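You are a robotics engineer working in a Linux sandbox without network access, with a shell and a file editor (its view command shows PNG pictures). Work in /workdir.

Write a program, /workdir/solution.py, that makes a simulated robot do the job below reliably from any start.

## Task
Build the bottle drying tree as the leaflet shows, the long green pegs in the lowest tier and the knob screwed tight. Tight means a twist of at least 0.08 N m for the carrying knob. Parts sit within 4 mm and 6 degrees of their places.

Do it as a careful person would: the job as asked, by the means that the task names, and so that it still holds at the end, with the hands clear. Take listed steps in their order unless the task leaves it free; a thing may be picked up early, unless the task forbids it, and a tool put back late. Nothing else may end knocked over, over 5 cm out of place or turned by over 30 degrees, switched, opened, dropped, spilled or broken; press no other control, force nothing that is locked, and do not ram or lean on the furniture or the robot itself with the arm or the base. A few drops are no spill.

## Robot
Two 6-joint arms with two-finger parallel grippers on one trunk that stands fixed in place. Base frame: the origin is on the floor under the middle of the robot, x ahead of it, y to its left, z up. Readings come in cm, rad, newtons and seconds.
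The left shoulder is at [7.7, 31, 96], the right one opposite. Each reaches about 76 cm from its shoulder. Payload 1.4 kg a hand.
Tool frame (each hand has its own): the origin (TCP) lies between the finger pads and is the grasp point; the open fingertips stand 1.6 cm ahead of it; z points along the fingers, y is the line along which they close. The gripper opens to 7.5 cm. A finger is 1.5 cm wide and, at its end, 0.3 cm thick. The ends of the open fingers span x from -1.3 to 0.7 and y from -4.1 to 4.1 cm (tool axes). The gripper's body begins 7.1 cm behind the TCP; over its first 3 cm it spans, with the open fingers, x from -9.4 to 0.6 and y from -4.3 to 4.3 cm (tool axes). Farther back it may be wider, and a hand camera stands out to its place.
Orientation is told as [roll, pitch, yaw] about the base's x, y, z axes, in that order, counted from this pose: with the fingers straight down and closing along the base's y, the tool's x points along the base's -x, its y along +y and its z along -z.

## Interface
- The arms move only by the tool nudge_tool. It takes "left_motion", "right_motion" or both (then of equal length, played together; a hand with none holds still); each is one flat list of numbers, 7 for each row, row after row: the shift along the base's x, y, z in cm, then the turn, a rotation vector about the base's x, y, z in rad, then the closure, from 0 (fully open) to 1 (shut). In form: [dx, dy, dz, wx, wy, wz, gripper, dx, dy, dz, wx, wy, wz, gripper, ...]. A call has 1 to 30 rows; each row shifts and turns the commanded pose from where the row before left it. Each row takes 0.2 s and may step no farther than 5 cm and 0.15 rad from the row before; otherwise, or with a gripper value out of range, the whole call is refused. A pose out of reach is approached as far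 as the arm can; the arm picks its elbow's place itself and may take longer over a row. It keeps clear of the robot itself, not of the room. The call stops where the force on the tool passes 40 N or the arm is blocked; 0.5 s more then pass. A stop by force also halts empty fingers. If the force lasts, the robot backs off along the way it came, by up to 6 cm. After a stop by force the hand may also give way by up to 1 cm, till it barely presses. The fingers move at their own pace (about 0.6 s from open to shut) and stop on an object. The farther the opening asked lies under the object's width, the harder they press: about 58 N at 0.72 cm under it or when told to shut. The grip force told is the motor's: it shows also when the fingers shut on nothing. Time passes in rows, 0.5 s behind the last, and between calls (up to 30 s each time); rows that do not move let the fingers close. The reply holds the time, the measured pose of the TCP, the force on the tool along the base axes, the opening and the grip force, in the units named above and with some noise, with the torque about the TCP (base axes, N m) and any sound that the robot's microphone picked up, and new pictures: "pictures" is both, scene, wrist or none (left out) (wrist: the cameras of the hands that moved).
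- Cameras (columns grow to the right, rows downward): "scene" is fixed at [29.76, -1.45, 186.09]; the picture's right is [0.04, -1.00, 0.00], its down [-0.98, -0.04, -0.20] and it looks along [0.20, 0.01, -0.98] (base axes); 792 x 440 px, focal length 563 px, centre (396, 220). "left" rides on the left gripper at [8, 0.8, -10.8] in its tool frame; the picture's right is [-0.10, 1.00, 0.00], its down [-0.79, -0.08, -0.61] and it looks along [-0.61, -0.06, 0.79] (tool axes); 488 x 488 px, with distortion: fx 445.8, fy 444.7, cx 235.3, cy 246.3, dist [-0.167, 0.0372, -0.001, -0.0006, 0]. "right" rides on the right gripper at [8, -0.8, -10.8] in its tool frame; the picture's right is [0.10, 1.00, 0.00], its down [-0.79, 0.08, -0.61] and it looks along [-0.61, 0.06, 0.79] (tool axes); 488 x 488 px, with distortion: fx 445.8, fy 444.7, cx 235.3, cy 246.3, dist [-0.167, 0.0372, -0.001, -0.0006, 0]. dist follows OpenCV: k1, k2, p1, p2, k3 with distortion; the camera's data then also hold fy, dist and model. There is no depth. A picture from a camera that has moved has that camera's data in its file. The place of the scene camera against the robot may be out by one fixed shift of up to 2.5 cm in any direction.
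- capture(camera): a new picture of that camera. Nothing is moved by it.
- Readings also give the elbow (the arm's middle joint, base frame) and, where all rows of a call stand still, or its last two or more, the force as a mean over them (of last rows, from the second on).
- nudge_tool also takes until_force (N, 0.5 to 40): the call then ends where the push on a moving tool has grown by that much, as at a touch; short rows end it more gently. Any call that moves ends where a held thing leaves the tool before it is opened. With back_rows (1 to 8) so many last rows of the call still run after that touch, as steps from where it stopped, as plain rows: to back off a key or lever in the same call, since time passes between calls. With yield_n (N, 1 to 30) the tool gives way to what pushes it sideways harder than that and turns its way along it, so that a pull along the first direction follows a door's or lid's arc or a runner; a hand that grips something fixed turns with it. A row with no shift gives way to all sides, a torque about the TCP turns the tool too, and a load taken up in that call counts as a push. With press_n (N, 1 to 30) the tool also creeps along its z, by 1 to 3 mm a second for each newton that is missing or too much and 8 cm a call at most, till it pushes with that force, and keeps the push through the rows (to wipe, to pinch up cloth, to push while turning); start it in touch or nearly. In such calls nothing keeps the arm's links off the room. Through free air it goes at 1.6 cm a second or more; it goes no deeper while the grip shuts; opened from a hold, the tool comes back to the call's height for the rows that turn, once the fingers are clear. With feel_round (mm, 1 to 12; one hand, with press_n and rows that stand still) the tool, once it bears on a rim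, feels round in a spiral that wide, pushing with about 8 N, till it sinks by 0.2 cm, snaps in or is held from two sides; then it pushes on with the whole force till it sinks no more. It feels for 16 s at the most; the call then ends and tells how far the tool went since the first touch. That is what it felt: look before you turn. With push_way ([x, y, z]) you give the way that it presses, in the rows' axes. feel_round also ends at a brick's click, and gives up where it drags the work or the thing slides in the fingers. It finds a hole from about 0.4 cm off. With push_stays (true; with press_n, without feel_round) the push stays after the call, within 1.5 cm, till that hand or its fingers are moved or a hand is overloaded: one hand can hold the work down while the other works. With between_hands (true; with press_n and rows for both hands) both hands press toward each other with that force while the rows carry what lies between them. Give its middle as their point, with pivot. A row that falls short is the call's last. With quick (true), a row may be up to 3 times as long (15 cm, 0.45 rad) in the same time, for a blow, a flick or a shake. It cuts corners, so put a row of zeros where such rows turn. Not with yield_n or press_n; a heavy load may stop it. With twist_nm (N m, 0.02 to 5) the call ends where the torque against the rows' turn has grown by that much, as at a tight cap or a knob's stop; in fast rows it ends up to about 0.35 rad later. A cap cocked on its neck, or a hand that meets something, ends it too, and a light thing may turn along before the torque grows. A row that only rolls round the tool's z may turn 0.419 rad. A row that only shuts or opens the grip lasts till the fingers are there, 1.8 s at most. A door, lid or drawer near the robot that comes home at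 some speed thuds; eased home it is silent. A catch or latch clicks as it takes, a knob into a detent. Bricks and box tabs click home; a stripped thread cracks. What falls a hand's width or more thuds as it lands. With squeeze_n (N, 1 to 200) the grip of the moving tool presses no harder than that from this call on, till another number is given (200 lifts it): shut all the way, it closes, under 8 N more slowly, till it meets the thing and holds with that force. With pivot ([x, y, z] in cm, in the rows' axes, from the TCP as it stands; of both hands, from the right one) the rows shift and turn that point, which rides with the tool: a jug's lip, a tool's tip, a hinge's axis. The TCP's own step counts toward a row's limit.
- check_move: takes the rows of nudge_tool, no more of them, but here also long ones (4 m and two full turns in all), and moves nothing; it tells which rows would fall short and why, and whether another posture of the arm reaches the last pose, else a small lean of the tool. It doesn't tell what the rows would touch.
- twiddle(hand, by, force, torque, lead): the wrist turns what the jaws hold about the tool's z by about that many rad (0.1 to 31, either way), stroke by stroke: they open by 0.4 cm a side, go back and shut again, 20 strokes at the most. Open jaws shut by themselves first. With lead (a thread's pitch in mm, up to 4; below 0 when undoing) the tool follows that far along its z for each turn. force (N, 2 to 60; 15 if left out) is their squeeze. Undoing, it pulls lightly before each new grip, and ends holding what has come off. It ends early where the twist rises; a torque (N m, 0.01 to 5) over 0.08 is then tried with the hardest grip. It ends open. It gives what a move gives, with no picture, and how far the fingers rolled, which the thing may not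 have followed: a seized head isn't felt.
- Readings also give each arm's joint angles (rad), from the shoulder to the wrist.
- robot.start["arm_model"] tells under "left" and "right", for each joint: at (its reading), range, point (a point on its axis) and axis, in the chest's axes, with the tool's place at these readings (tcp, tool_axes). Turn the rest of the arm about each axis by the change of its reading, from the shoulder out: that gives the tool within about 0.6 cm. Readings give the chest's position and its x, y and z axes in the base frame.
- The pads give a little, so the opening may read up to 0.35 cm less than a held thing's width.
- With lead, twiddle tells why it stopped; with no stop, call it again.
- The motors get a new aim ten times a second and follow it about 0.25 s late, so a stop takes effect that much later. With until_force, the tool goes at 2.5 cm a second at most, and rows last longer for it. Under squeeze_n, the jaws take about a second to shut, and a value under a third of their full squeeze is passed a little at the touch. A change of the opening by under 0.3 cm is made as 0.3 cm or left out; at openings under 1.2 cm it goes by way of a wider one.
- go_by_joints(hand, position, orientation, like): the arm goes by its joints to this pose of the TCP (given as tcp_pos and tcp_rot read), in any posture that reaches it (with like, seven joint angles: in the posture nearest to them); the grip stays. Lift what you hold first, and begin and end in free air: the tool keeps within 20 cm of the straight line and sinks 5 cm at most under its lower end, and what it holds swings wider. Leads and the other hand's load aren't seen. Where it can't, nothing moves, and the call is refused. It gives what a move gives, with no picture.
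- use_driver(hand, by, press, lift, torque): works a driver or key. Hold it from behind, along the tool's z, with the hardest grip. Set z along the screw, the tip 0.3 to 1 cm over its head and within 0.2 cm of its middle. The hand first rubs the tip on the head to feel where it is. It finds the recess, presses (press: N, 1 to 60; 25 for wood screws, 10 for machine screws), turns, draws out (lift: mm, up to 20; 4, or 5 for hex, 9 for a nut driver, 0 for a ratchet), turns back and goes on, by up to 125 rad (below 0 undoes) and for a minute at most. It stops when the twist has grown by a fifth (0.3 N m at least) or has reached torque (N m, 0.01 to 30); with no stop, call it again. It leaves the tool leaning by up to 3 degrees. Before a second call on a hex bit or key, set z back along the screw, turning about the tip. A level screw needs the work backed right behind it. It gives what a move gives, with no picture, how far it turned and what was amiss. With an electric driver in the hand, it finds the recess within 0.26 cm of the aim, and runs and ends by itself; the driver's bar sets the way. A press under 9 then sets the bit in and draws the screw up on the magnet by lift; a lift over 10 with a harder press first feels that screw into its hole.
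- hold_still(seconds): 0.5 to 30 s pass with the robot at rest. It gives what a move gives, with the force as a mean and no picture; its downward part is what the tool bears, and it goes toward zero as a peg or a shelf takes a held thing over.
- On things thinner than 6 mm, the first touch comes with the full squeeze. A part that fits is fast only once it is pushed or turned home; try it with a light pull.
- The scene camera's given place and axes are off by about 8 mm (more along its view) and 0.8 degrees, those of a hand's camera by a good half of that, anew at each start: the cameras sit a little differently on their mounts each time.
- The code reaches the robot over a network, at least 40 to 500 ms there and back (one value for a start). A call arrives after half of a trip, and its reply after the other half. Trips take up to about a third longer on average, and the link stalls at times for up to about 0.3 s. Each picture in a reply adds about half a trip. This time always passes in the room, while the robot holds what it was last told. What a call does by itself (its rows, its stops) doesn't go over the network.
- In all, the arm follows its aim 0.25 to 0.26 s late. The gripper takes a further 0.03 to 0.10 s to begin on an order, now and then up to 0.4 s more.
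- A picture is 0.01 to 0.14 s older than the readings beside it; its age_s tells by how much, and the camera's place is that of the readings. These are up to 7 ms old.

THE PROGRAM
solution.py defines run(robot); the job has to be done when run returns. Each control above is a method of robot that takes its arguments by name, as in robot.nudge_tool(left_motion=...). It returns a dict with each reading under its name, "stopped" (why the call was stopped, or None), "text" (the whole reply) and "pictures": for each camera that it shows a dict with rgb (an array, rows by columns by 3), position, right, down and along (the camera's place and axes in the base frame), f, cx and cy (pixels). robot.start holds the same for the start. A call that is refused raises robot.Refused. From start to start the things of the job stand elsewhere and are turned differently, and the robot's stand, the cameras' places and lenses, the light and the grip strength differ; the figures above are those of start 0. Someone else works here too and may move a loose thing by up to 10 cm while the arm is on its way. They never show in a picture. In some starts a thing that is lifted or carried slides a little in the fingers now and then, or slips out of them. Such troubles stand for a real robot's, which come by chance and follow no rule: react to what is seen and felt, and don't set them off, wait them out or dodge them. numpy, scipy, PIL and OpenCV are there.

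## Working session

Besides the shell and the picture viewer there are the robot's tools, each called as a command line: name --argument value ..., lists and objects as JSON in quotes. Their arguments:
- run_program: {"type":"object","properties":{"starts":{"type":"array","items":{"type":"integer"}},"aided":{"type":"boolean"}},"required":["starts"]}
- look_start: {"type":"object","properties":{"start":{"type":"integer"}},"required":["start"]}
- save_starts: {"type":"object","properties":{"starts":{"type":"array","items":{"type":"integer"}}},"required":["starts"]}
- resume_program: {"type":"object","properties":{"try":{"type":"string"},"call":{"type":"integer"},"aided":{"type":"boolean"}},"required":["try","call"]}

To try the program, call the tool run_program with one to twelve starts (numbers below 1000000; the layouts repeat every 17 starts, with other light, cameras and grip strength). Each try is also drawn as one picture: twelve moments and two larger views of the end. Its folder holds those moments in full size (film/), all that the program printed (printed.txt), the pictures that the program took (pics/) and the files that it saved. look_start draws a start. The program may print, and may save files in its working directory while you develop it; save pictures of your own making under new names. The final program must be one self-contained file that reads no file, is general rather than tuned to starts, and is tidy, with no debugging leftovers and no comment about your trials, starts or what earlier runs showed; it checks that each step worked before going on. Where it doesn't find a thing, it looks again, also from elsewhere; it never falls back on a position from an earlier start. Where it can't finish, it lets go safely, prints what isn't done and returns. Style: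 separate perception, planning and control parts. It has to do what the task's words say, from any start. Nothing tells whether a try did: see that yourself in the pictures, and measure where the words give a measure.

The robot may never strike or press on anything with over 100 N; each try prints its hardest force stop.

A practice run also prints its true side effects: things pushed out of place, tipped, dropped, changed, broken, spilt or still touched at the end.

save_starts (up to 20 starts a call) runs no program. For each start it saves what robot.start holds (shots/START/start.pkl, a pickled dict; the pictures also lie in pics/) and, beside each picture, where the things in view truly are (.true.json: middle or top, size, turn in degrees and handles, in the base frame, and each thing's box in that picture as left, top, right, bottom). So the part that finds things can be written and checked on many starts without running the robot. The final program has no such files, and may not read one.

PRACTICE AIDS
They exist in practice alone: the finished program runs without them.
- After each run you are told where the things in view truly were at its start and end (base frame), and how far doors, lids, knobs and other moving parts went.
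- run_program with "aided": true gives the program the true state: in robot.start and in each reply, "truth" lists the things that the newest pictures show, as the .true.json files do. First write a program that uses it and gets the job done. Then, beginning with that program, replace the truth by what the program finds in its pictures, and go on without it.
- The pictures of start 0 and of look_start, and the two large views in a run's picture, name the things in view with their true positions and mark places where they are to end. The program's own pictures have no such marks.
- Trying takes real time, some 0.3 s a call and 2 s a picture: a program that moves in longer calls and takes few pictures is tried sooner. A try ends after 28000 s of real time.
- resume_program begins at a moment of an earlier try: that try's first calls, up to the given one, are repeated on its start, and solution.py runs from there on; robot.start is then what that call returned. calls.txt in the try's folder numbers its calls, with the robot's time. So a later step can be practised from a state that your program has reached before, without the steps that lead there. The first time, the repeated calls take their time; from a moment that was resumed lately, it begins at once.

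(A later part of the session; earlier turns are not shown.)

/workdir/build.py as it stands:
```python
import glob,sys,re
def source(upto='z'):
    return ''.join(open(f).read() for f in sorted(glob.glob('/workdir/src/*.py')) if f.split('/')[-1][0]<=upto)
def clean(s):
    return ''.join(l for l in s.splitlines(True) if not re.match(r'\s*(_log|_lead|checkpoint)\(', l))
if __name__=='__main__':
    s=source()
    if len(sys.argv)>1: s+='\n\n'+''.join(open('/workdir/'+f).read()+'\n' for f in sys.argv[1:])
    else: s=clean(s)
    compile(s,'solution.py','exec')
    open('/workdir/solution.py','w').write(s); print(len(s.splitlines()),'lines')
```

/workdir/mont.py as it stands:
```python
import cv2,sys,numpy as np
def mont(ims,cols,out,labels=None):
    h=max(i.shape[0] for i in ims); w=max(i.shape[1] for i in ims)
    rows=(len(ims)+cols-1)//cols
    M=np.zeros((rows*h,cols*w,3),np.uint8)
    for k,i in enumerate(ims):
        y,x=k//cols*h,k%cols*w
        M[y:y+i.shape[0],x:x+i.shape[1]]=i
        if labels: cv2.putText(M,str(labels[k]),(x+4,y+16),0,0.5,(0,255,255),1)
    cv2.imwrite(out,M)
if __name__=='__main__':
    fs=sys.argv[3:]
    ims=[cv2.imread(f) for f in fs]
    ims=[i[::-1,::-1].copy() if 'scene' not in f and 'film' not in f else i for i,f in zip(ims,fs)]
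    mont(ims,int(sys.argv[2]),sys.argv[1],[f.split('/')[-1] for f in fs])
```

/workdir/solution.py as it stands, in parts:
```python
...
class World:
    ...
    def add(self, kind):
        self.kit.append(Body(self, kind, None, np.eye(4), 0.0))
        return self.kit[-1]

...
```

run_program --starts '[339,340,347,329]'

```text
start 339: the program ran to its end; ended at 514 s after 200 calls; force stops 0; side effects: none; picture: runs/037_start339/film.png
truly, at the start (base frame, cm): drip dish middle [53.1, 8.2, 76.7], turned 22.0 degrees; tree tier middle [76.9, 27.7, 78.7], turned -99.0 degrees; long bottle peg middle [51.8, -29.0, 81.3], turned -98.0 degrees; long bottle peg middle [52.4, -24.5, 81.3], turned -98.0 degrees; long bottle peg middle [44.5, 40.2, 81.3], turned -89.0 degrees; long bottle peg middle [44.6, 35.6, 81.3], turned -89.0 degrees; tree tier middle [58.1, 43.8, 78.7], turned 71.0 degrees; short bottle peg middle [47.0, -28.4, 79.5], turned -98.0 degrees; short bottle peg middle [47.7, -23.8, 79.5], turned -98.0 degrees; short bottle peg middle [48.3, -19.3, 79.5], turned -98.0 degrees; short bottle peg middle [53.1, -19.9, 79.5], turned -98.0 degrees; top tier middle [62.9, -25.4, 78.4], turned -7.0 degrees; short bottle peg middle [39.9, 30.9, 79.5], turned -89.0 degrees; short bottle peg middle [39.8, 35.5, 79.5], turned -89.0 degrees; short bottle peg middle [39.7, 40.1, 79.5], turned -89.0 degrees; short bottle peg middle [44.7, 31.0, 79.5], turned -89.0 degrees
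truly, at the end (base frame, cm): drip dish middle [53.1, 8.2, 76.7], turned 22.0 degrees; tree tier middle [68.0, 28.3, 78.7], turned -93.0 degrees; long bottle peg middle [51.8, -29.0, 81.3], turned -98.0 degrees; long bottle peg middle [52.4, -24.5, 81.3], turned -98.0 degrees; long bottle peg middle [44.3, 40.2, 81.3], turned -157.0 degrees; long bottle peg middle [44.4, 35.7, 81.3], turned -89.0 degrees; tree tier middle [58.1, 43.8, 78.7], turned 71.0 degrees; short bottle peg middle [47.0, -28.4, 79.5], turned -98.0 degrees; short bottle peg middle [47.7, -23.8, 79.5], turned -98.0 degrees; short bottle peg middle [48.3, -19.3, 79.5], turned -98.0 degrees; short bottle peg middle [53.1, -19.9, 79.5], turned -98.0 degrees; top tier middle [62.9, -25.4, 78.4], turned -7.0 degrees; short bottle peg middle [39.8, 30.9, 79.5], turned -88.0 degrees; short bottle peg middle [39.7, 35.5, 79.5], turned -88.0 degrees; short bottle peg middle [39.6, 40.1, 79.5], turned -88.0 degrees; short bottle peg middle [44.6, 31.1, 79.6], turned -89.0 degrees

start 340: the program ran to its end; ended at 743 s after 290 calls; force stops 0; side effects: none; picture: runs/037_start340/film.png
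truly, at the start (base frame, cm): drip dish middle [56.1, -7.5, 76.7], turned 72.0 degrees; tree tier middle [69.5, 17.6, 78.7], turned -54.0 degrees; long bottle peg middle [53.5, -36.5, 81.3], turned -75.0 degrees; long bottle peg middle [52.4, -32.1, 81.3], turned -75.0 degrees; long bottle peg middle [51.6, 22.1, 81.3], turned -84.0 degrees; long bottle peg middle [52.1, 17.5, 81.3], turned -84.0 degrees; tree tier middle [56.8, 36.3, 78.7], turned 174.0 degrees; short bottle peg middle [48.9, -37.7, 79.5], turned -75.0 degrees; short bottle peg middle [47.7, -33.3, 79.5], turned -75.0 degrees; short bottle peg middle [46.6, -28.8, 79.5], turned -75.0 degrees; short bottle peg middle [51.2, -27.6, 79.5], turned -75.0 degrees; top tier middle [80.9, -36.1, 78.4], turned 134.0 degrees; short bottle peg middle [47.8, 12.4, 79.5], turned -84.0 degrees; short bottle peg middle [47.3, 17.0, 79.5], turned -84.0 degrees; short bottle peg middle [46.8, 21.5, 79.5], turned -84.0 degrees; short bottle peg middle [52.6, 12.9, 79.5], turned -84.0 degrees
truly, at the end (base frame, cm): drip dish middle [53.8, -5.6, 76.7], turned 72.0 degrees; tree tier middle [69.5, 17.6, 78.7], turned -54.0 degrees; long bottle peg middle [51.7, -12.3, 84.1], turned -34.0 degrees; long bottle peg middle [52.4, -32.1, 81.3], turned -76.0 degrees; long bottle peg middle [51.5, 22.2, 81.3], turned -84.0 degrees; long bottle peg middle [47.1, -3.5, 84.1], turned -84.0 degrees; tree tier middle [53.8, -5.6, 82.2], turned 162.0 degrees; short bottle peg middle [48.9, -37.7, 79.5], turned -76.0 degrees; short bottle peg middle [47.7, -33.3, 79.5], turned -76.0 degrees; short bottle peg middle [46.6, -28.8, 79.5], turned -76.0 degrees; short bottle peg middle [51.2, -27.6, 79.5], turned -76.0 degrees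; top tier middle [76.6, -35.9, 78.4], turned 132.0 degrees; short bottle peg middle [47.7, 12.5, 79.5], turned -84.0 degrees; short bottle peg middle [47.2, 17.1, 79.5], turned -84.0 degrees; short bottle peg middle [46.7, 21.7, 79.5], turned -84.0 degrees; short bottle peg middle [52.5, 13.1, 79.5], turned -84.0 degrees

start 347: the program ran to its end; ended at 541 s after 203 calls; force stops 0; side effects: none; picture: runs/037_start347/film.png
truly, at the start (base frame, cm): drip dish middle [55.9, -3.8, 76.7], turned -83.0 degrees; tree tier middle [58.2, 24.9, 78.7], turned 93.0 degrees; long bottle peg middle [46.3, -33.7, 81.3], turned -105.0 degrees; long bottle peg middle [47.5, -29.3, 81.3], turned -105.0 degrees; long bottle peg middle [47.4, 28.5, 81.3], turned -104.0 degrees; long bottle peg middle [46.3, 24.0, 81.3], turned -104.0 degrees; tree tier middle [68.2, 39.4, 78.7], turned 101.0 degrees; short bottle peg middle [41.7, -32.5, 79.5], turned -105.0 degrees; short bottle peg middle [42.9, -28.1, 79.5], turned -105.0 degrees; short bottle peg middle [44.0, -23.6, 79.5], turned -105.0 degrees; short bottle peg middle [48.7, -24.8, 79.5], turned -105.0 degrees; top tier middle [82.1, -36.4, 78.4], turned 63.0 degrees; short bottle peg middle [40.6, 20.7, 79.5], turned -104.0 degrees; short bottle peg middle [41.7, 25.2, 79.5], turned -104.0 degrees; short bottle peg middle [42.7, 29.6, 79.5], turned -104.0 degrees; short bottle peg middle [45.2, 19.6, 79.5], turned -104.0 degrees
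truly, at the end (base frame, cm): drip dish middle [55.9, -3.8, 76.7], turned -83.0 degrees; tree tier middle [58.2, 24.9, 78.7], turned 93.0 degrees; long bottle peg middle [46.1, -33.6, 81.3], turned -117.0 degrees; long bottle peg middle [47.3, -29.3, 81.3], turned -107.0 degrees; long bottle peg middle [47.4, 28.5, 81.3], turned -104.0 degrees; long bottle peg middle [46.3, 24.0, 81.3], turned -104.0 degrees; tree tier middle [68.2, 39.4, 78.7], turned 101.0 degrees; short bottle peg middle [41.5, -32.4, 79.5], turned -105.0 degrees; short bottle peg middle [42.7, -27.9, 79.5], turned -105.0 degrees; short bottle peg middle [44.0, -23.5, 79.5], turned -105.0 degrees; short bottle peg middle [48.6, -24.8, 79.5], turned -105.0 degrees; top tier middle [66.7, -37.8, 78.4], turned 73.0 degrees; short bottle peg middle [40.6, 20.7, 79.5], turned -104.0 degrees; short bottle peg middle [41.7, 25.2, 79.5], turned -104.0 degrees; short bottle peg middle [42.7, 29.6, 79.5], turned -104.0 degrees; short bottle peg middle [45.2, 19.6, 79.5], turned -104.0 degrees

start 329: the program ran to its end; ended at 677 s after 244 calls; force stops 0; side effects: none; picture: runs/037_start329/film.png
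truly, at the start (base frame, cm): drip dish middle [52.1, -2.1, 76.7], turned 176.0 degrees; tree tier middle [74.7, 5.2, 78.7], turned -108.0 degrees; long bottle peg middle [51.4, -30.8, 81.3], turned -72.0 degrees; long bottle peg middle [50.0, -26.4, 81.3], turned -72.0 degrees; long bottle peg middle [48.3, 31.5, 81.3], turned -59.0 degrees; long bottle peg middle [50.7, 27.6, 81.3], turned -59.0 degrees; tree tier middle [72.6, 34.5, 78.7], turned 60.0 degrees; short bottle peg middle [46.8, -32.3, 79.5], turned -72.0 degrees; short bottle peg middle [45.4, -27.9, 79.5], turned -72.0 degrees; short bottle peg middle [44.0, -23.5, 79.5], turned -72.0 degrees; short bottle peg middle [48.6, -22.0, 79.5], turned -72.0 degrees; top tier middle [72.9, -27.6, 78.4], turned -104.0 degrees; short bottle peg middle [49.0, 21.2, 79.5], turned -59.0 degrees; short bottle peg middle [46.6, 25.1, 79.5], turned -59.0 degrees; short bottle peg middle [44.2, 29.0, 79.5], turned -59.0 degrees; short bottle peg middle [53.1, 23.6, 79.5], turned -59.0 degrees
truly, at the end (base frame, cm): drip dish middle [52.1, -2.1, 76.7], turned 176.0 degrees; tree tier middle [65.8, 11.7, 78.7], turned -112.0 degrees; long bottle peg middle [51.4, -30.8, 81.3], turned -72.0 degrees; long bottle peg middle [50.0, -26.4, 81.3], turned -72.0 degrees; long bottle peg middle [48.2, 31.3, 81.3], turned -58.0 degrees; long bottle peg middle [50.6, 27.3, 81.3], turned -57.0 degrees; tree tier middle [63.8, 34.2, 78.7], turned 63.0 degrees; short bottle peg middle [46.8, -32.3, 79.5], turned -72.0 degrees; short bottle peg middle [45.4, -27.9, 79.5], turned -72.0 degrees; short bottle peg middle [44.0, -23.5, 79.5], turned -72.0 degrees; short bottle peg middle [48.6, -22.0, 79.5], turned -72.0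 degrees; top tier middle [72.9, -27.6, 78.4], turned -104.0 degrees; short bottle peg middle [48.8, 20.9, 79.6], turned -60.0 degrees; short bottle peg middle [46.4, 24.9, 79.5], turned -59.0 degrees; short bottle peg middle [44.0, 28.8, 79.5], turned -59.0 degrees; short bottle peg middle [52.9, 23.4, 79.5], turned -59.0 degrees
```

```bash
cd /workdir && for s in 339 340 347 329; do echo == $s; cat runs/037_start$s/printed.txt | head -20; grep -E "FAR|TOW|TROUBLE|DOWN|SEATED" runs/037_start$s/log.txt | cut -c1-200; done
```

```text
== 339
FAR 63 tier17 [75.96 28.61 76.55] [('green3', 'left', np.float64(2.14), 25)]
TOW 84 tier17 [10.  -0.2 -0. ]
SEATED green3 True rack [ 0.1   0.04  0.54  0.13 -0.15 -0.  ]
FAR 109 tier17 [85.12 28.35 76.55] [('green5', 'left', np.float64(0.17), 30)]
TOW 130 tier17 [-10.     0.21   0.  ]
SEATED green5 True rack [-0.42 -0.26 -0.51  0.2  -0.53  0.  ]
FAR 155 tier17 [75.51 28.62 76.56] [('white7', 'left', np.float64(0.09), 10)]
TOW 176 tier17 [-10.    0.2   0. ]
SEATED white7 True rack [-0.02 -0.12  0.14  0.46 -0.63  0.  ]
== 340
FAR 64 top_tier15 [ 81.39 -36.76  76.91] [('green5', 'right', np.float64(1.36), 60)]
TOW 86 top_tier15 [ 3.98 -0.36 -0.  ]
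SEATED green5 True rack [-0.01  0.24 -0.65 -0.63 -0.32 -0.  ]
FAR 111 top_tier15 [ 85.33 -37.12  76.91] [('green5', 'right', np.float64(1.87), 60)]
TOW 142 top_tier15 [-9.96  0.89  0.  ]
SEATED green5 True rack [ 0.07 -0.    1.28 -0.86  0.79  0.  ]
FAR 199 top_tier15 [ 76.83 -36.58  76.91] []
SEATED tier17 True dish [ 0.08 -0.18  0.26 -0.01  0.03  0.18]
FAR 238 top_tier15 [ 76.8  -36.63  76.92] []
SEATED green5 True tier [-0.11  0.34  0.86  1.18  0.19 -0.01]
FAR 265 top_tier15 [ 76.8  -36.59  76.92] []
SEATED green14 True tier [-0.15  0.44  0.56  1.57  0.4  -0.01]
== 347
FAR 66 top_tier15 [ 81.08 -35.93  77.01] [('green9', 'right', np.float64(0.25), 30)]
TOW 87 top_tier15 [ 3.99 -0.31 -0.  ]
SEATED green9 True rack [-0.05 -0.13  0.01  1.14  0.24  0.  ]
FAR 112 top_tier15 [ 83.88 -35.72  77.02] [('green9', 'right', np.float64(0.31), 30)]
TOW 133 top_tier15 [-9.97  0.73  0.  ]
SEATED green9 True rack [ 0.15  0.17  0.55  0.18 -0.17  0.  ]
FAR 158 top_tier15 [ 74.4  -34.85  77.03] [('green11', 'right', np.float64(0.28), 10)]
TOW 179 top_tier15 [-9.61 -2.75  0.  ]
SEATED green11 True rack [-0.05  0.17 -0.31  0.13 -0.43  0.  ]
== 329
FAR 65 tier15 [74.14  4.92 76.72] [('green3', 'left', np.float64(2.22), 35)]
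TOW 84 tier15 [ 9.38 -3.45 -0.  ]
SEATED green3 True rack [ 0.06  0.25  0.08 -0.11  0.22  0.  ]
FAR 109 tier15 [82.71  1.77 76.75] [('green3', 'left', np.float64(0.53), 30)]
TOW 128 tier15 [-9.38  3.45  0.  ]
SEATED green3 True rack [ 0.32  0.18  0.42 -0.3   0.5   0.  ]
FAR 153 tier15 [72.57  5.72 76.75] [('green5', 'left', np.float64(0.06), 20)]
TOW 174 tier15 [-7.66  6.43  0.  ]
SEATED green5 True rack [ 0.16  0.38  0.25  0.11 -0.3  -0.  ]
FAR 199 tier16 [71.94 34.41 76.75] [('white6', 'left', np.float64(0.08), 20)]
TOW 220 tier16 [-9.98 -0.67  0.  ]
SEATED white6 True rack [ 0.17  0.05  0.77 -0.19 -0.1  -0.  ]
```

```bash
cd /workdir && python3 build.py && cp solution.py old/clean2.py && rm -rf old/src9 && cp -r src old/src9 && (python3 -m pyflakes solution.py 2>&1 | head) ; awk 'length>120' solution.py | wc -l; grep -nE "_log|DEV|checkpoint|truth|open\(|pickle|_name\(" solution.py; python3 - <<'E'
import ast,re,collections
s=open('solution.py').read()
t=ast.parse(s)
names=collections.Counter(re.findall(r'[A-Za-z_][A-Za-z_0-9]*',s))
defs=set()
for n in ast.walk(t):
    if isinstance(n,(ast.FunctionDef,ast.ClassDef)): defs.add(n.name)
for n in t.body:
    if isinstance(n,ast.Assign):
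        for x in ast.walk(n):
            if isinstance(x,ast.Name) and isinstance(x.ctx,ast.Store): defs.add(x.id)
print([d for d in defs if names[d]<2])
E
grep -n "#" solution.py | grep -v "# ====" | head -60
```

```text
2546 lines
python3.13: No module named pyflakes
0
['__add__']
18:# Geometry (lengths in cm, angles in rad, poses as 4 x 4 matrices)
145:# Shapes: solids for hiding and clearance, edges for the cameras
285:# The parts of the kit
395:# The arm's kinematics
501:# Perception 1: what is known of the world, kept by a Kalman filter
596:    # The errors: six joint offsets, their drift, their backlash, the sag of three joints, and the pose of the base.
792:# Perception 2: finding and measuring parts in a picture
1168:# Perception 3: taking stock of the kit
1227:    # ----- finding -----
1320:    # ----- telling apart -----
1360:# Planning 1: clearance, routes and viewpoints
1497:# Planning 2: grasps, and what to do next
1593:    # ----- grasps -----
1642:    # ----- bringing things within easy reach -----
1733:    # ----- moving the tree -----
1775:    # ----- screwing -----
1808:# Control 1: moving soft joints exactly, in spite of their friction
1983:# Control 2: looking, taking, seating and screwing
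1998:    # ----- moving and looking -----
2054:    # ----- taking a part and putting it down -----
2141:    # ----- putting a part into its seat -----
2238:    # ----- moving the tree, and screwing -----
2309:# The job
2325:    # ----- knowing where everything is -----
2396:    # ----- building -----
```

run_program --starts '[1020,1021,1022,1023,1024,1025,1026,1027,1028,1029]'

```text
start 1020: the program ran to its end; ended at 2009 s after 820 calls; force stops 0; side effects: none; picture: runs/038_start1020/film.png
truly, at the start (base frame, cm): drip dish middle [56.1, -7.5, 76.7], turned 72.0 degrees; tree tier middle [69.5, 17.6, 78.7], turned -54.0 degrees; long bottle peg middle [53.5, -36.5, 81.3], turned -75.0 degrees; long bottle peg middle [52.4, -32.1, 81.3], turned -75.0 degrees; long bottle peg middle [51.6, 22.1, 81.3], turned -84.0 degrees; long bottle peg middle [52.1, 17.5, 81.3], turned -84.0 degrees; tree tier middle [56.8, 36.3, 78.7], turned 174.0 degrees; short bottle peg middle [48.9, -37.7, 79.5], turned -75.0 degrees; short bottle peg middle [47.7, -33.3, 79.5], turned -75.0 degrees; short bottle peg middle [46.6, -28.8, 79.5], turned -75.0 degrees; short bottle peg middle [51.2, -27.6, 79.5], turned -75.0 degrees; top tier middle [80.9, -36.1, 78.4], turned 134.0 degrees; short bottle peg middle [47.8, 12.4, 79.5], turned -84.0 degrees; short bottle peg middle [47.3, 17.0, 79.5], turned -84.0 degrees; short bottle peg middle [46.8, 21.5, 79.5], turned -84.0 degrees; short bottle peg middle [52.6, 12.9, 79.5], turned -84.0 degrees
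truly, at the end (base frame, cm): drip dish middle [52.4, -3.0, 76.7], turned -47.0 degrees; tree tier middle [52.4, -3.0, 89.7], turned -95.0 degrees; long bottle peg middle [47.8, 2.3, 84.1], turned -152.0 degrees; long bottle peg middle [47.1, -7.6, 84.1], turned -145.0 degrees; long bottle peg middle [57.1, -8.2, 84.1], turned 143.0 degrees; long bottle peg middle [57.7, 1.6, 84.1], turned 144.0 degrees; tree tier middle [52.4, -3.0, 82.2], turned 41.0 degrees; short bottle peg middle [57.0, 0.7, 97.8], turned 156.0 degrees; short bottle peg middle [48.8, 1.6, 97.8], turned -152.0 degrees; short bottle peg middle [47.8, -6.6, 97.8], turned -118.0 degrees; short bottle peg middle [46.6, -2.4, 90.3], turned -137.0 degrees; top tier middle [52.4, -3.0, 96.9], turned -51.0 degrees; short bottle peg middle [58.2, -3.5, 90.3], turned -141.0 degrees; short bottle peg middle [51.9, -8.8, 90.3], turned 133.0 degrees; short bottle peg middle [56.1, -7.5, 97.8], turned 52.0 degrees; short bottle peg middle [52.9, 2.8, 90.3], turned -164.0 degrees
Setback: the tier is not seen where it was
The knob has been turned home with a twist of 0.24 N m.
The tree is built and the knob is tight.

start 1021: the program ran to its end; ended at 1740 s after 742 calls; force stops 0; side effects: none; picture: runs/038_start1021/film.png
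truly, at the start (base frame, cm): drip dish middle [58.5, 0.8, 76.7], turned 94.0 degrees; tree tier middle [73.7, 22.8, 78.7], turned -14.0 degrees; long bottle peg middle [42.5, -28.3, 81.3], turned -124.0 degrees; long bottle peg middle [45.1, -24.4, 81.3], turned -124.0 degrees; long bottle peg middle [48.4, 32.1, 81.3], turned -99.0 degrees; long bottle peg middle [47.7, 27.5, 81.3], turned -99.0 degrees; tree tier middle [71.7, 36.2, 78.7], turned -6.0 degrees; short bottle peg middle [38.5, -25.6, 79.5], turned -124.0 degrees; short bottle peg middle [41.1, -21.8, 79.5], turned -124.0 degrees; short bottle peg middle [43.6, -17.9, 79.5], turned -124.0 degrees; short bottle peg middle [47.6, -20.6, 79.5], turned -124.0 degrees; top tier middle [66.9, -20.2, 78.4], turned -94.0 degrees; short bottle peg middle [42.2, 23.7, 79.5], turned -99.0 degrees; short bottle peg middle [42.9, 28.3, 79.5], turned -99.0 degrees; short bottle peg middle [43.6, 32.8, 79.5], turned -99.0 degrees; short bottle peg middle [47.0, 23.0, 79.5], turned -99.0 degrees
truly, at the end (base frame, cm): drip dish middle [49.2, 1.1, 76.7], turned 33.0 degrees; tree tier middle [49.2, 1.1, 89.7], turned 164.0 degrees; long bottle peg middle [45.5, 7.1, 84.1], turned -104.0 degrees; long bottle peg middle [43.1, -2.5, 84.1], turned 134.0 degrees; long bottle peg middle [55.2, 4.7, 84.1], turned 145.0 degrees; long bottle peg middle [52.7, -5.0, 84.1], turned 114.0 degrees; tree tier middle [49.2, 1.1, 82.2], turned -59.0 degrees; short bottle peg middle [44.0, -1.6, 97.8], turned 150.0 degrees; short bottle peg middle [46.4, 6.2, 97.8], turned 79.0 degrees; short bottle peg middle [43.6, 2.7, 90.3], turned 87.0 degrees; short bottle peg middle [50.8, 6.7, 90.3], turned 119.0 degrees; top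 tier middle [49.2, 1.1, 96.9], turned -152.0 degrees; short bottle peg middle [52.0, -4.1, 97.8], turned 129.0 degrees; short bottle peg middle [54.3, 3.8, 97.8], turned 72.0 degrees; short bottle peg middle [47.6, -4.6, 90.3], turned 109.0 degrees; short bottle peg middle [54.8, -0.5, 90.3], turned 84.0 degrees
The knob has been turned home with a twist of 0.18 N m.
The tree is built and the knob is tight.

start 1022: the program ran to its end; ended at 1778 s after 768 calls; force stops 0; side effects: none; picture: runs/038_start1022/film.png
truly, at the start (base frame, cm): drip dish middle [59.8, -4.0, 76.7], turned -92.0 degrees; tree tier middle [65.7, 19.1, 78.7], turned -18.0 degrees; long bottle peg middle [50.7, -41.1, 81.3], turned -100.0 degrees; long bottle peg middle [51.5, -36.6, 81.3], turned -100.0 degrees; long bottle peg middle [50.6, 26.4, 81.3], turned -88.0 degrees; long bottle peg middle [50.8, 21.8, 81.3], turned -88.0 degrees; tree tier middle [76.7, 36.4, 78.7], turned -66.0 degrees; short bottle peg middle [46.0, -40.3, 79.5], turned -100.0 degrees; short bottle peg middle [46.8, -35.7, 79.5], turned -100.0 degrees; short bottle peg middle [47.6, -31.2, 79.5], turned -100.0 degrees; short bottle peg middle [52.3, -32.1, 79.5], turned -100.0 degrees; top tier middle [63.5, -31.1, 78.4], turned -174.0 degrees; short bottle peg middle [46.2, 17.0, 79.5], turned -88.0 degrees; short bottle peg middle [46.0, 21.6, 79.5], turned -88.0 degrees; short bottle peg middle [45.8, 26.2, 79.5], turned -88.0 degrees; short bottle peg middle [51.0, 17.2, 79.5], turned -88.0 degrees
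truly, at the end (base frame, cm): drip dish middle [51.1, 0.3, 76.7], turned 99.0 degrees; tree tier middle [51.1, 0.3, 82.2], turned -173.0 degrees; long bottle peg middle [50.3, 7.2, 84.1], turned 145.0 degrees; long bottle peg middle [44.1, -0.5, 84.1], turned 176.0 degrees; long bottle peg middle [58.1, 1.1, 84.1], turned 25.0 degrees; long bottle peg middle [51.9, -6.7, 84.1], turned 165.0 degrees; tree tier middle [51.1, 0.3, 89.7], turned 140.0 degrees; short bottle peg middle [50.7, 6.1, 97.8], turned 171.0 degrees; short bottle peg middle [45.3, -0.1, 97.8], turned -158.0 degrees; short bottle peg middle [56.9, 0.7, 97.8], turned 48.0 degrees; short bottle peg middle [46.6, 4.0, 90.3], turned -143.0 degrees; top tier middle [51.1, 0.3, 96.9], turned 4.0 degrees; short bottle peg middle [55.6, -3.5, 90.3], turned -154.0 degrees; short bottle peg middle [47.3, -4.2, 90.3], turned 119.0 degrees; short bottle peg middle [51.5, -5.6, 97.8], turned 28.0 degrees; short bottle peg middle [54.8, 4.8, 90.3], turned 162.0 degrees
The knob has been turned home with a twist of 0.20 N m.
The tree is built and the knob is tight.

start 1023: the program ran to its end; ended at 1818 s after 751 calls; force stops 0; side effects: none; picture: runs/038_start1023/film.png
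truly, at the start (base frame, cm): drip dish middle [65.1, 6.8, 76.7], turned 99.0 degrees; tree tier middle [67.2, 30.6, 78.7], turned -94.0 degrees; long bottle peg middle [49.2, -28.2, 81.3], turned -120.0 degrees; long bottle peg middle [51.4, -24.2, 81.3], turned -120.0 degrees; long bottle peg middle [48.4, 35.4, 81.3], turned -81.0 degrees; long bottle peg middle [49.1, 30.9, 81.3], turned -81.0 degrees; tree tier middle [59.4, 49.8, 78.7], turned -119.0 degrees; short bottle peg middle [45.0, -25.8, 79.5], turned -120.0 degrees; short bottle peg middle [47.3, -21.8, 79.5], turned -120.0 degrees; short bottle peg middle [49.5, -17.8, 79.5], turned -120.0 degrees; short bottle peg middle [53.7, -20.2, 79.5], turned -120.0 degrees; top tier middle [76.3, -16.6, 78.4], turned 105.0 degrees; short bottle peg middle [45.1, 25.6, 79.5], turned -81.0 degrees; short bottle peg middle [44.3, 30.1, 79.5], turned -81.0 degrees; short bottle peg middle [43.6, 34.7, 79.5], turned -81.0 degrees; short bottle peg middle [49.8, 26.3, 79.5], turned -81.0 degrees
truly, at the end (base frame, cm): drip dish middle [50.0, 0.2, 76.7], turned -154.0 degrees; tree tier middle [50.0, 0.2, 89.7], turned -112.0 degrees; long bottle peg middle [53.0, -6.2, 84.1], turned 49.0 degrees; long bottle peg middle [56.4, 3.1, 84.1], turned -70.0 degrees; long bottle peg middle [47.0, 6.5, 84.1], turned -7.0 degrees; long bottle peg middle [43.6, -2.7, 84.1], turned 73.0 degrees; tree tier middle [50.0, 0.2, 82.2], turned -65.0 degrees; short bottle peg middle [52.2, -5.2, 97.8], turned -130.0 degrees; short bottle peg middle [44.6, -2.0, 97.8], turned -119.0 degrees; short bottle peg middle [55.4, -2.0, 90.3], turned -119.0 degrees; short bottle peg middle [47.8, -5.2, 90.3], turned -29.0 degrees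; top tier middle [50.0, 0.2, 96.9], turned 112.0 degrees; short bottle peg middle [52.2, 5.6, 90.3], turned -43.0 degrees; short bottle peg middle [47.8, 5.6, 97.8], turned -74.0 degrees; short bottle peg middle [55.4, 2.4, 97.8], turned -169.0 degrees; short bottle peg middle [44.6, 2.3, 90.3], turned -45.0 degrees
The knob has been turned home with a twist of 0.27 N m.
The tree is built and the knob is tight.

start 1024: the program ran to its end; ended at 2065 s after 790 calls; force stops 0; side effects: none; picture: runs/038_start1024/film.png
truly, at the start (base frame, cm): drip dish middle [44.1, 0.5, 76.7], turned -174.0 degrees; tree tier middle [56.7, 24.9, 78.7], turned 0.0 degrees; long bottle peg middle [46.2, -27.8, 81.3], turned -89.0 degrees; long bottle peg middle [46.1, -23.2, 81.3], turned -89.0 degrees; long bottle peg middle [43.3, 31.6, 81.3], turned -73.0 degrees; long bottle peg middle [44.6, 27.3, 81.3], turned -73.0 degrees; tree tier middle [61.4, 47.1, 78.7], turned 108.0 degrees; short bottle peg middle [41.4, -27.9, 79.5], turned -89.0 degrees; short bottle peg middle [41.3, -23.3, 79.5], turned -89.0 degrees; short bottle peg middle [41.2, -18.7, 79.5], turned -89.0 degrees; short bottle peg middle [46.0, -18.6, 79.5], turned -89.0 degrees; top tier middle [59.9, -31.9, 78.4], turned -172.0 degrees; short bottle peg middle [41.4, 21.4, 79.5], turned -73.0 degrees; short bottle peg middle [40.0, 25.8, 79.5], turned -73.0 degrees; short bottle peg middle [38.7, 30.2, 79.5], turned -73.0 degrees; short bottle peg middle [46.0, 22.9, 79.5], turned -73.0 degrees
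truly, at the end (base frame, cm): drip dish middle [48.7, 1.3, 76.7], turned -134.0 degrees; tree tier middle [48.7, 1.3, 89.7], turned -92.0 degrees; long bottle peg middle [43.7, -3.7, 84.1], turned 56.0 degrees; long bottle peg middle [53.6, -3.8, 84.1], turned -107.0 degrees; long bottle peg middle [53.8, 6.1, 84.1], turned -117.0 degrees; long bottle peg middle [43.8, 6.3, 84.1], turned 20.0 degrees; tree tier middle [48.7, 1.3, 82.2], turned 134.0 degrees; short bottle peg middle [44.4, -2.6, 97.8], turned -144.0 degrees; short bottle peg middle [44.8, 5.6, 97.8], turned 52.0 degrees; short bottle peg middle [53.0, 5.2, 97.8], turned 86.0 degrees; short bottle peg middle [42.9, 1.5, 90.3], turned -96.0 degrees; top tier middle [48.7, 1.3, 96.9], turned 42.0 degrees; short bottle peg middle [54.6, 1.0, 90.3], turned -116.0 degrees; short bottle peg middle [48.5, -4.6, 90.3], turned 157.0 degrees; short bottle peg middle [52.6, -3.1, 97.8], turned 74.0 degrees; short bottle peg middle [48.9, 7.1, 90.3], turned -158.0 degrees
Setback: the green has missed its seat
The knob has been turned home with a twist of 0.28 N m.
The tree is built and the knob is tight.

start 1025: the program ran to its end; ended at 1808 s after 753 calls; force stops 0; side effects: none; picture: runs/038_start1025/film.png
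truly, at the start (base frame, cm): drip dish middle [57.1, -7.0, 76.7], turned 88.0 degrees; tree tier middle [68.9, 13.5, 78.7], turned -102.0 degrees; long bottle peg middle [55.9, -33.7, 81.3], turned -65.0 degrees; long bottle peg middle [54.0, -29.5, 81.3], turned -65.0 degrees; long bottle peg middle [52.4, 20.6, 81.3], turned -91.0 degrees; long bottle peg middle [52.3, 16.0, 81.3], turned -91.0 degrees; tree tier middle [67.1, 33.4, 78.7], turned 27.0 degrees; short bottle peg middle [51.6, -35.7, 79.5], turned -65.0 degrees; short bottle peg middle [49.6, -31.6, 79.5], turned -65.0 degrees; short bottle peg middle [47.7, -27.4, 79.5], turned -65.0 degrees; short bottle peg middle [52.0, -25.4, 79.5], turned -65.0 degrees; top tier middle [70.2, -33.5, 78.4], turned -98.0 degrees; short bottle peg middle [47.4, 11.5, 79.5], turned -91.0 degrees; short bottle peg middle [47.5, 16.1, 79.5], turned -91.0 degrees; short bottle peg middle [47.6, 20.7, 79.5], turned -91.0 degrees; short bottle peg middle [52.2, 11.4, 79.5], turned -91.0 degrees
truly, at the end (base frame, cm): drip dish middle [52.6, -5.5, 76.7], turned -170.0 degrees; tree tier middle [52.6, -5.5, 89.7], turned -129.0 degrees; long bottle peg middle [53.6, -12.4, 84.1], turned 137.0 degrees; long bottle peg middle [59.5, -4.6, 84.1], turned 31.0 degrees; long bottle peg middle [51.5, 1.5, 84.1], turned -47.0 degrees; long bottle peg middle [45.6, -6.4, 84.1], turned 74.0 degrees; tree tier middle [52.6, -5.5, 82.2], turned 98.0 degrees; short bottle peg middle [57.2, -9.1, 90.3], turned 20.0 degrees; short bottle peg middle [46.8, -6.0, 97.8], turned -30.0 degrees; short bottle peg middle [53.1, -11.3, 97.8], turned -67.0 degrees; short bottle peg middle [48.9, -10.1, 90.3], turned -49.0 degrees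; top tier middle [52.6, -5.5, 96.9], turned -85.0 degrees; short bottle peg middle [52.0, 0.3, 97.8], turned -108.0 degrees; short bottle peg middle [58.4, -4.9, 97.8], turned -163.0 degrees; short bottle peg middle [48.0, -1.8, 90.3], turned -153.0 degrees; short bottle peg middle [56.2, -0.9, 90.3], turned -122.0 degrees
The knob has been turned home with a twist of 0.21 N m.
The tree is built and the knob is tight.

start 1026: the program ran to its end; ended at 1983 s after 792 calls; force stops 0; side effects: none; picture: runs/038_start1026/film.png
truly, at the start (base frame, cm): drip dish middle [52.1, -2.1, 76.7], turned 176.0 degrees; tree tier middle [74.7, 5.2, 78.7], turned -108.0 degrees; long bottle peg middle [51.4, -30.8, 81.3], turned -72.0 degrees; long bottle peg middle [50.0, -26.4, 81.3], turned -72.0 degrees; long bottle peg middle [48.3, 31.5, 81.3], turned -59.0 degrees; long bottle peg middle [50.7, 27.6, 81.3], turned -59.0 degrees; tree tier middle [72.6, 34.5, 78.7], turned 60.0 degrees; short bottle peg middle [46.8, -32.3, 79.5], turned -72.0 degrees; short bottle peg middle [45.4, -27.9, 79.5], turned -72.0 degrees; short bottle peg middle [44.0, -23.5, 79.5], turned -72.0 degrees; short bottle peg middle [48.6, -22.1, 79.5], turned -72.0 degrees; top tier middle [72.9, -27.6, 78.4], turned -104.0 degrees; short bottle peg middle [49.0, 21.1, 79.5], turned -59.0 degrees; short bottle peg middle [46.6, 25.1, 79.5], turned -59.0 degrees; short bottle peg middle [44.2, 29.0, 79.5], turned -59.0 degrees; short bottle peg middle [53.1, 23.6, 79.5], turned -59.0 degrees
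truly, at the end (base frame, cm): drip dish middle [49.4, 1.5, 76.7], turned -42.0 degrees; tree tier middle [49.4, 1.5, 89.7], turned 89.0 degrees; long bottle peg middle [54.4, 6.5, 84.1], turned 111.0 degrees; long bottle peg middle [44.4, 6.4, 84.1], turned 129.0 degrees; long bottle peg middle [54.4, -3.4, 84.1], turned 21.0 degrees; long bottle peg middle [44.5, -3.5, 84.1], turned 111.0 degrees; tree tier middle [49.4, 1.5, 82.2], turned 136.0 degrees; short bottle peg middle [43.6, 1.5, 90.3], turned -122.0 degrees; short bottle peg middle [45.3, 5.6, 97.8], turned -114.0 degrees; short bottle peg middle [45.2, -2.6, 97.8], turned -117.0 degrees; short bottle peg middle [49.5, 7.3, 90.3], turned 128.0 degrees; top tier middle [49.4, 1.5, 96.9], turned -136.0 degrees; short bottle peg middle [49.4, -4.4, 90.3], turned -177.0 degrees; short bottle peg middle [53.6, 5.6, 97.8], turned 176.0 degrees; short bottle peg middle [53.5, -2.7, 97.8], turned 157.0 degrees; short bottle peg middle [55.3, 1.4, 90.3], turned 83.0 degrees
Setback: the tier has missed its seat
Setback: the white sticks in the mouth of its seat
The knob has been turned home with a twist of 0.26 N m.
The tree is built and the knob is tight.

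start 1027: the program ran to its end; ended at 1878 s after 782 calls; force stops 0; side effects: none; picture: runs/038_start1027/film.png
truly, at the start (base frame, cm): drip dish middle [55.9, -3.8, 76.7], turned -83.0 degrees; tree tier middle [58.2, 24.9, 78.7], turned 93.0 degrees; long bottle peg middle [46.3, -33.7, 81.3], turned -105.0 degrees; long bottle peg middle [47.5, -29.3, 81.3], turned -105.0 degrees; long bottle peg middle [47.4, 28.5, 81.3], turned -104.0 degrees; long bottle peg middle [46.3, 24.0, 81.3], turned -104.0 degrees; tree tier middle [68.2, 39.4, 78.7], turned 101.0 degrees; short bottle peg middle [41.7, -32.5, 79.5], turned -105.0 degrees; short bottle peg middle [42.8, -28.1, 79.5], turned -105.0 degrees; short bottle peg middle [44.0, -23.6, 79.5], turned -105.0 degrees; short bottle peg middle [48.7, -24.8, 79.5], turned -105.0 degrees; top tier middle [82.1, -36.4, 78.4], turned 63.0 degrees; short bottle peg middle [40.6, 20.7, 79.5], turned -104.0 degrees; short bottle peg middle [41.7, 25.2, 79.5], turned -104.0 degrees; short bottle peg middle [42.8, 29.6, 79.5], turned -104.0 degrees; short bottle peg middle [45.2, 19.6, 79.5], turned -104.0 degrees
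truly, at the end (base frame, cm): drip dish middle [49.4, 0.2, 76.7], turned -81.0 degrees; tree tier middle [49.4, 0.2, 89.7], turned 51.0 degrees; long bottle peg middle [50.4, -6.7, 84.1], turned -101.0 degrees; long bottle peg middle [42.5, -0.7, 84.1], turned -76.0 degrees; long bottle peg middle [48.4, 7.2, 84.1], turned -151.0 degrees; long bottle peg middle [56.4, 1.1, 84.1], turned -179.0 degrees; tree tier middle [49.4, 0.2, 82.2], turned 98.0 degrees; short bottle peg middle [43.6, -0.3, 97.8], turned 174.0 degrees; short bottle peg middle [48.9, 6.1, 97.8], turned 38.0 degrees; short bottle peg middle [55.3, 0.8, 97.8], turned 24.0 degrees; short bottle peg middle [44.9, 3.9, 90.3], turned -150.0 degrees; top tier middle [49.4, 0.3, 96.9], turned -84.0 degrees; short bottle peg middle [50.0, -5.6, 97.8], turned 19.0 degrees; short bottle peg middle [45.8, -4.3, 90.3], turned -14.0 degrees; short bottle peg middle [54.0, -3.5, 90.3], turned 64.0 degrees; short bottle peg middle [53.1, 4.8, 90.3], turned 145.0 degrees
The knob has been turned home with a twist of 0.19 N m.
The tree is built and the knob is tight.

start 1028: the program ran to its end; ended at 1792 s after 774 calls; force stops 0; side effects: none; picture: runs/038_start1028/film.png
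truly, at the start (base frame, cm): drip dish middle [64.5, -4.4, 76.7], turned -175.0 degrees; tree tier middle [59.7, 17.2, 78.7], turned -89.0 degrees; long bottle peg middle [48.9, -35.2, 81.3], turned -101.0 degrees; long bottle peg middle [49.7, -30.7, 81.3], turned -101.0 degrees; long bottle peg middle [49.7, 24.9, 81.3], turned -90.0 degrees; long bottle peg middle [49.6, 20.3, 81.3], turned -90.0 degrees; tree tier middle [73.7, 31.8, 78.7], turned -5.0 degrees; short bottle peg middle [44.1, -34.3, 79.5], turned -101.0 degrees; short bottle peg middle [45.0, -29.8, 79.5], turned -101.0 degrees; short bottle peg middle [45.9, -25.3, 79.5], turned -101.0 degrees; short bottle peg middle [50.6, -26.2, 79.5], turned -101.0 degrees; top tier middle [67.8, -27.2, 78.4], turned -28.0 degrees; short bottle peg middle [44.8, 15.7, 79.5], turned -90.0 degrees; short bottle peg middle [44.8, 20.3, 79.5], turned -90.0 degrees; short bottle peg middle [44.9, 24.9, 79.5], turned -90.0 degrees; short bottle peg middle [49.6, 15.7, 79.5], turned -90.0 degrees
truly, at the end (base frame, cm): drip dish middle [47.6, -0.9, 76.7], turned -136.0 degrees; tree tier middle [47.6, -0.9, 89.7], turned -94.0 degrees; long bottle peg middle [52.3, -6.1, 84.1], turned -59.0 degrees; long bottle peg middle [42.5, -5.7, 84.1], turned -43.0 degrees; long bottle peg middle [52.7, 3.9, 84.1], turned -126.0 degrees; long bottle peg middle [42.8, 4.2, 84.1], turned 11.0 degrees; tree tier middle [47.6, -0.9, 82.2], turned 43.0 degrees; short bottle peg middle [43.1, -4.6, 97.8], turned -146.0 degrees; short bottle peg middle [43.8, 3.6, 97.8], turned -172.0 degrees; short bottle peg middle [47.2, -6.7, 90.3], turned -180.0 degrees; short bottle peg middle [41.8, -0.5, 90.3], turned -119.0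 degrees; top tier middle [47.6, -0.9, 96.9], turned -50.0 degrees; short bottle peg middle [52.1, 2.9, 97.8], turned -152.0 degrees; short bottle peg middle [51.4, -5.4, 97.8], turned 153.0 degrees; short bottle peg middle [53.4, -1.3, 90.3], turned -173.0 degrees; short bottle peg middle [48.1, 4.9, 90.3], turned -171.0 degrees
Setback: the top tier is not seen where it was
Setback: the tier is not seen where it was
The knob has been turned home with a twist of 0.19 N m.
The tree is built and the knob is tight.

start 1029: the program ran to its end; ended at 1863 s after 738 calls; force stops 0; side effects: none; picture: runs/038_start1029/film.png
truly, at the start (base frame, cm): drip dish middle [57.1, 5.4, 76.7], turned -93.0 degrees; tree tier middle [61.8, 26.4, 78.7], turned -110.0 degrees; long bottle peg middle [50.6, -29.0, 81.3], turned -86.0 degrees; long bottle peg middle [50.2, -24.4, 81.3], turned -86.0 degrees; long bottle peg middle [45.8, 31.6, 81.3], turned -105.0 degrees; long bottle peg middle [44.6, 27.1, 81.3], turned -105.0 degrees; tree tier middle [56.6, 41.3, 78.7], turned 1.0 degrees; short bottle peg middle [45.8, -29.4, 79.5], turned -86.0 degrees; short bottle peg middle [45.4, -24.8, 79.5], turned -86.0 degrees; short bottle peg middle [45.1, -20.2, 79.5], turned -86.0 degrees; short bottle peg middle [49.9, -19.8, 79.5], turned -86.0 degrees; top tier middle [61.3, -17.2, 78.4], turned -71.0 degrees; short bottle peg middle [38.8, 23.9, 79.5], turned -105.0 degrees; short bottle peg middle [39.9, 28.3, 79.5], turned -105.0 degrees; short bottle peg middle [41.1, 32.8, 79.5], turned -105.0 degrees; short bottle peg middle [43.4, 22.7, 79.5], turned -105.0 degrees
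truly, at the end (base frame, cm): drip dish middle [50.1, 1.7, 76.7], turned 37.0 degrees; tree tier middle [50.1, 1.7, 89.7], turned 79.0 degrees; long bottle peg middle [55.8, 5.8, 84.1], turned 97.0 degrees; long bottle peg middle [46.0, 7.5, 84.1], turned 86.0 degrees; long bottle peg middle [44.4, -2.4, 84.1], turned -30.0 degrees; long bottle peg middle [54.2, -4.0, 84.1], turned -78.0 degrees; tree tier middle [50.1, 1.7, 82.2], turned 125.0 degrees; short bottle peg middle [47.0, 6.7, 97.8], turned -135.0 degrees; short bottle peg middle [45.1, -1.4, 97.8], turned -166.0 degrees; short bottle peg middle [44.3, 2.9, 90.3], turned 92.0 degrees; short bottle peg middle [51.2, 7.4, 90.3], turned 102.0 degrees; top tier middle [50.1, 1.7, 96.9], turned -148.0 degrees; short bottle peg middle [53.2, -3.2, 97.8], turned 161.0 degrees; short bottle peg middle [55.0, 4.8, 97.8], turned 71.0 degrees; short bottle peg middle [48.9, -4.0, 90.3], turned 10.0 degrees; short bottle peg middle [55.8, 0.5, 90.3], turned 54.0 degrees
The knob has been turned home with a twist of 0.26 N m.
The tree is built and the knob is tight.
```

```bash
cd /workdir && cat ends.py && python3 ends.py 038 && ls runs/038_start1020 && cmp solution.py old/clean2.py && echo same
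```

```text
import sys,glob,cv2,numpy as np,json
from mont import mont
ims=[];labs=[]
for run in sorted(glob.glob(f'runs/{sys.argv[1]}*')):
    fs=sorted(glob.glob(run+'/pics/*.png'),key=lambda f:int(f.split('/')[-1].split('_')[0]))
    k=max(i for i,f in enumerate(fs) if 'scene' in f); fs=fs[k+1:] if len(fs)>k+2 else fs[-2:]
    def green(f):
        im=cv2.imread(f).astype(int); return ((im[...,1]-np.maximum(im[...,0],im[...,2]))>12).sum()
    for f in (max(fs[:-1],key=green),fs[-1]):
        im=cv2.imread(f)[::-1,::-1]; ims.append(cv2.resize((255*(im/255.)**0.8).astype(np.uint8),(320,320),interpolation=cv2.INTER_AREA)); labs.append(run[-4:]+' '+f.split('/')[-1][:-4])
mont(ims,int(sys.argv[2]) if len(sys.argv)>2 else 4,'v/a.png',labs)
calls.txt
film
film.png
pics
printed.txt
solution.py
same
```

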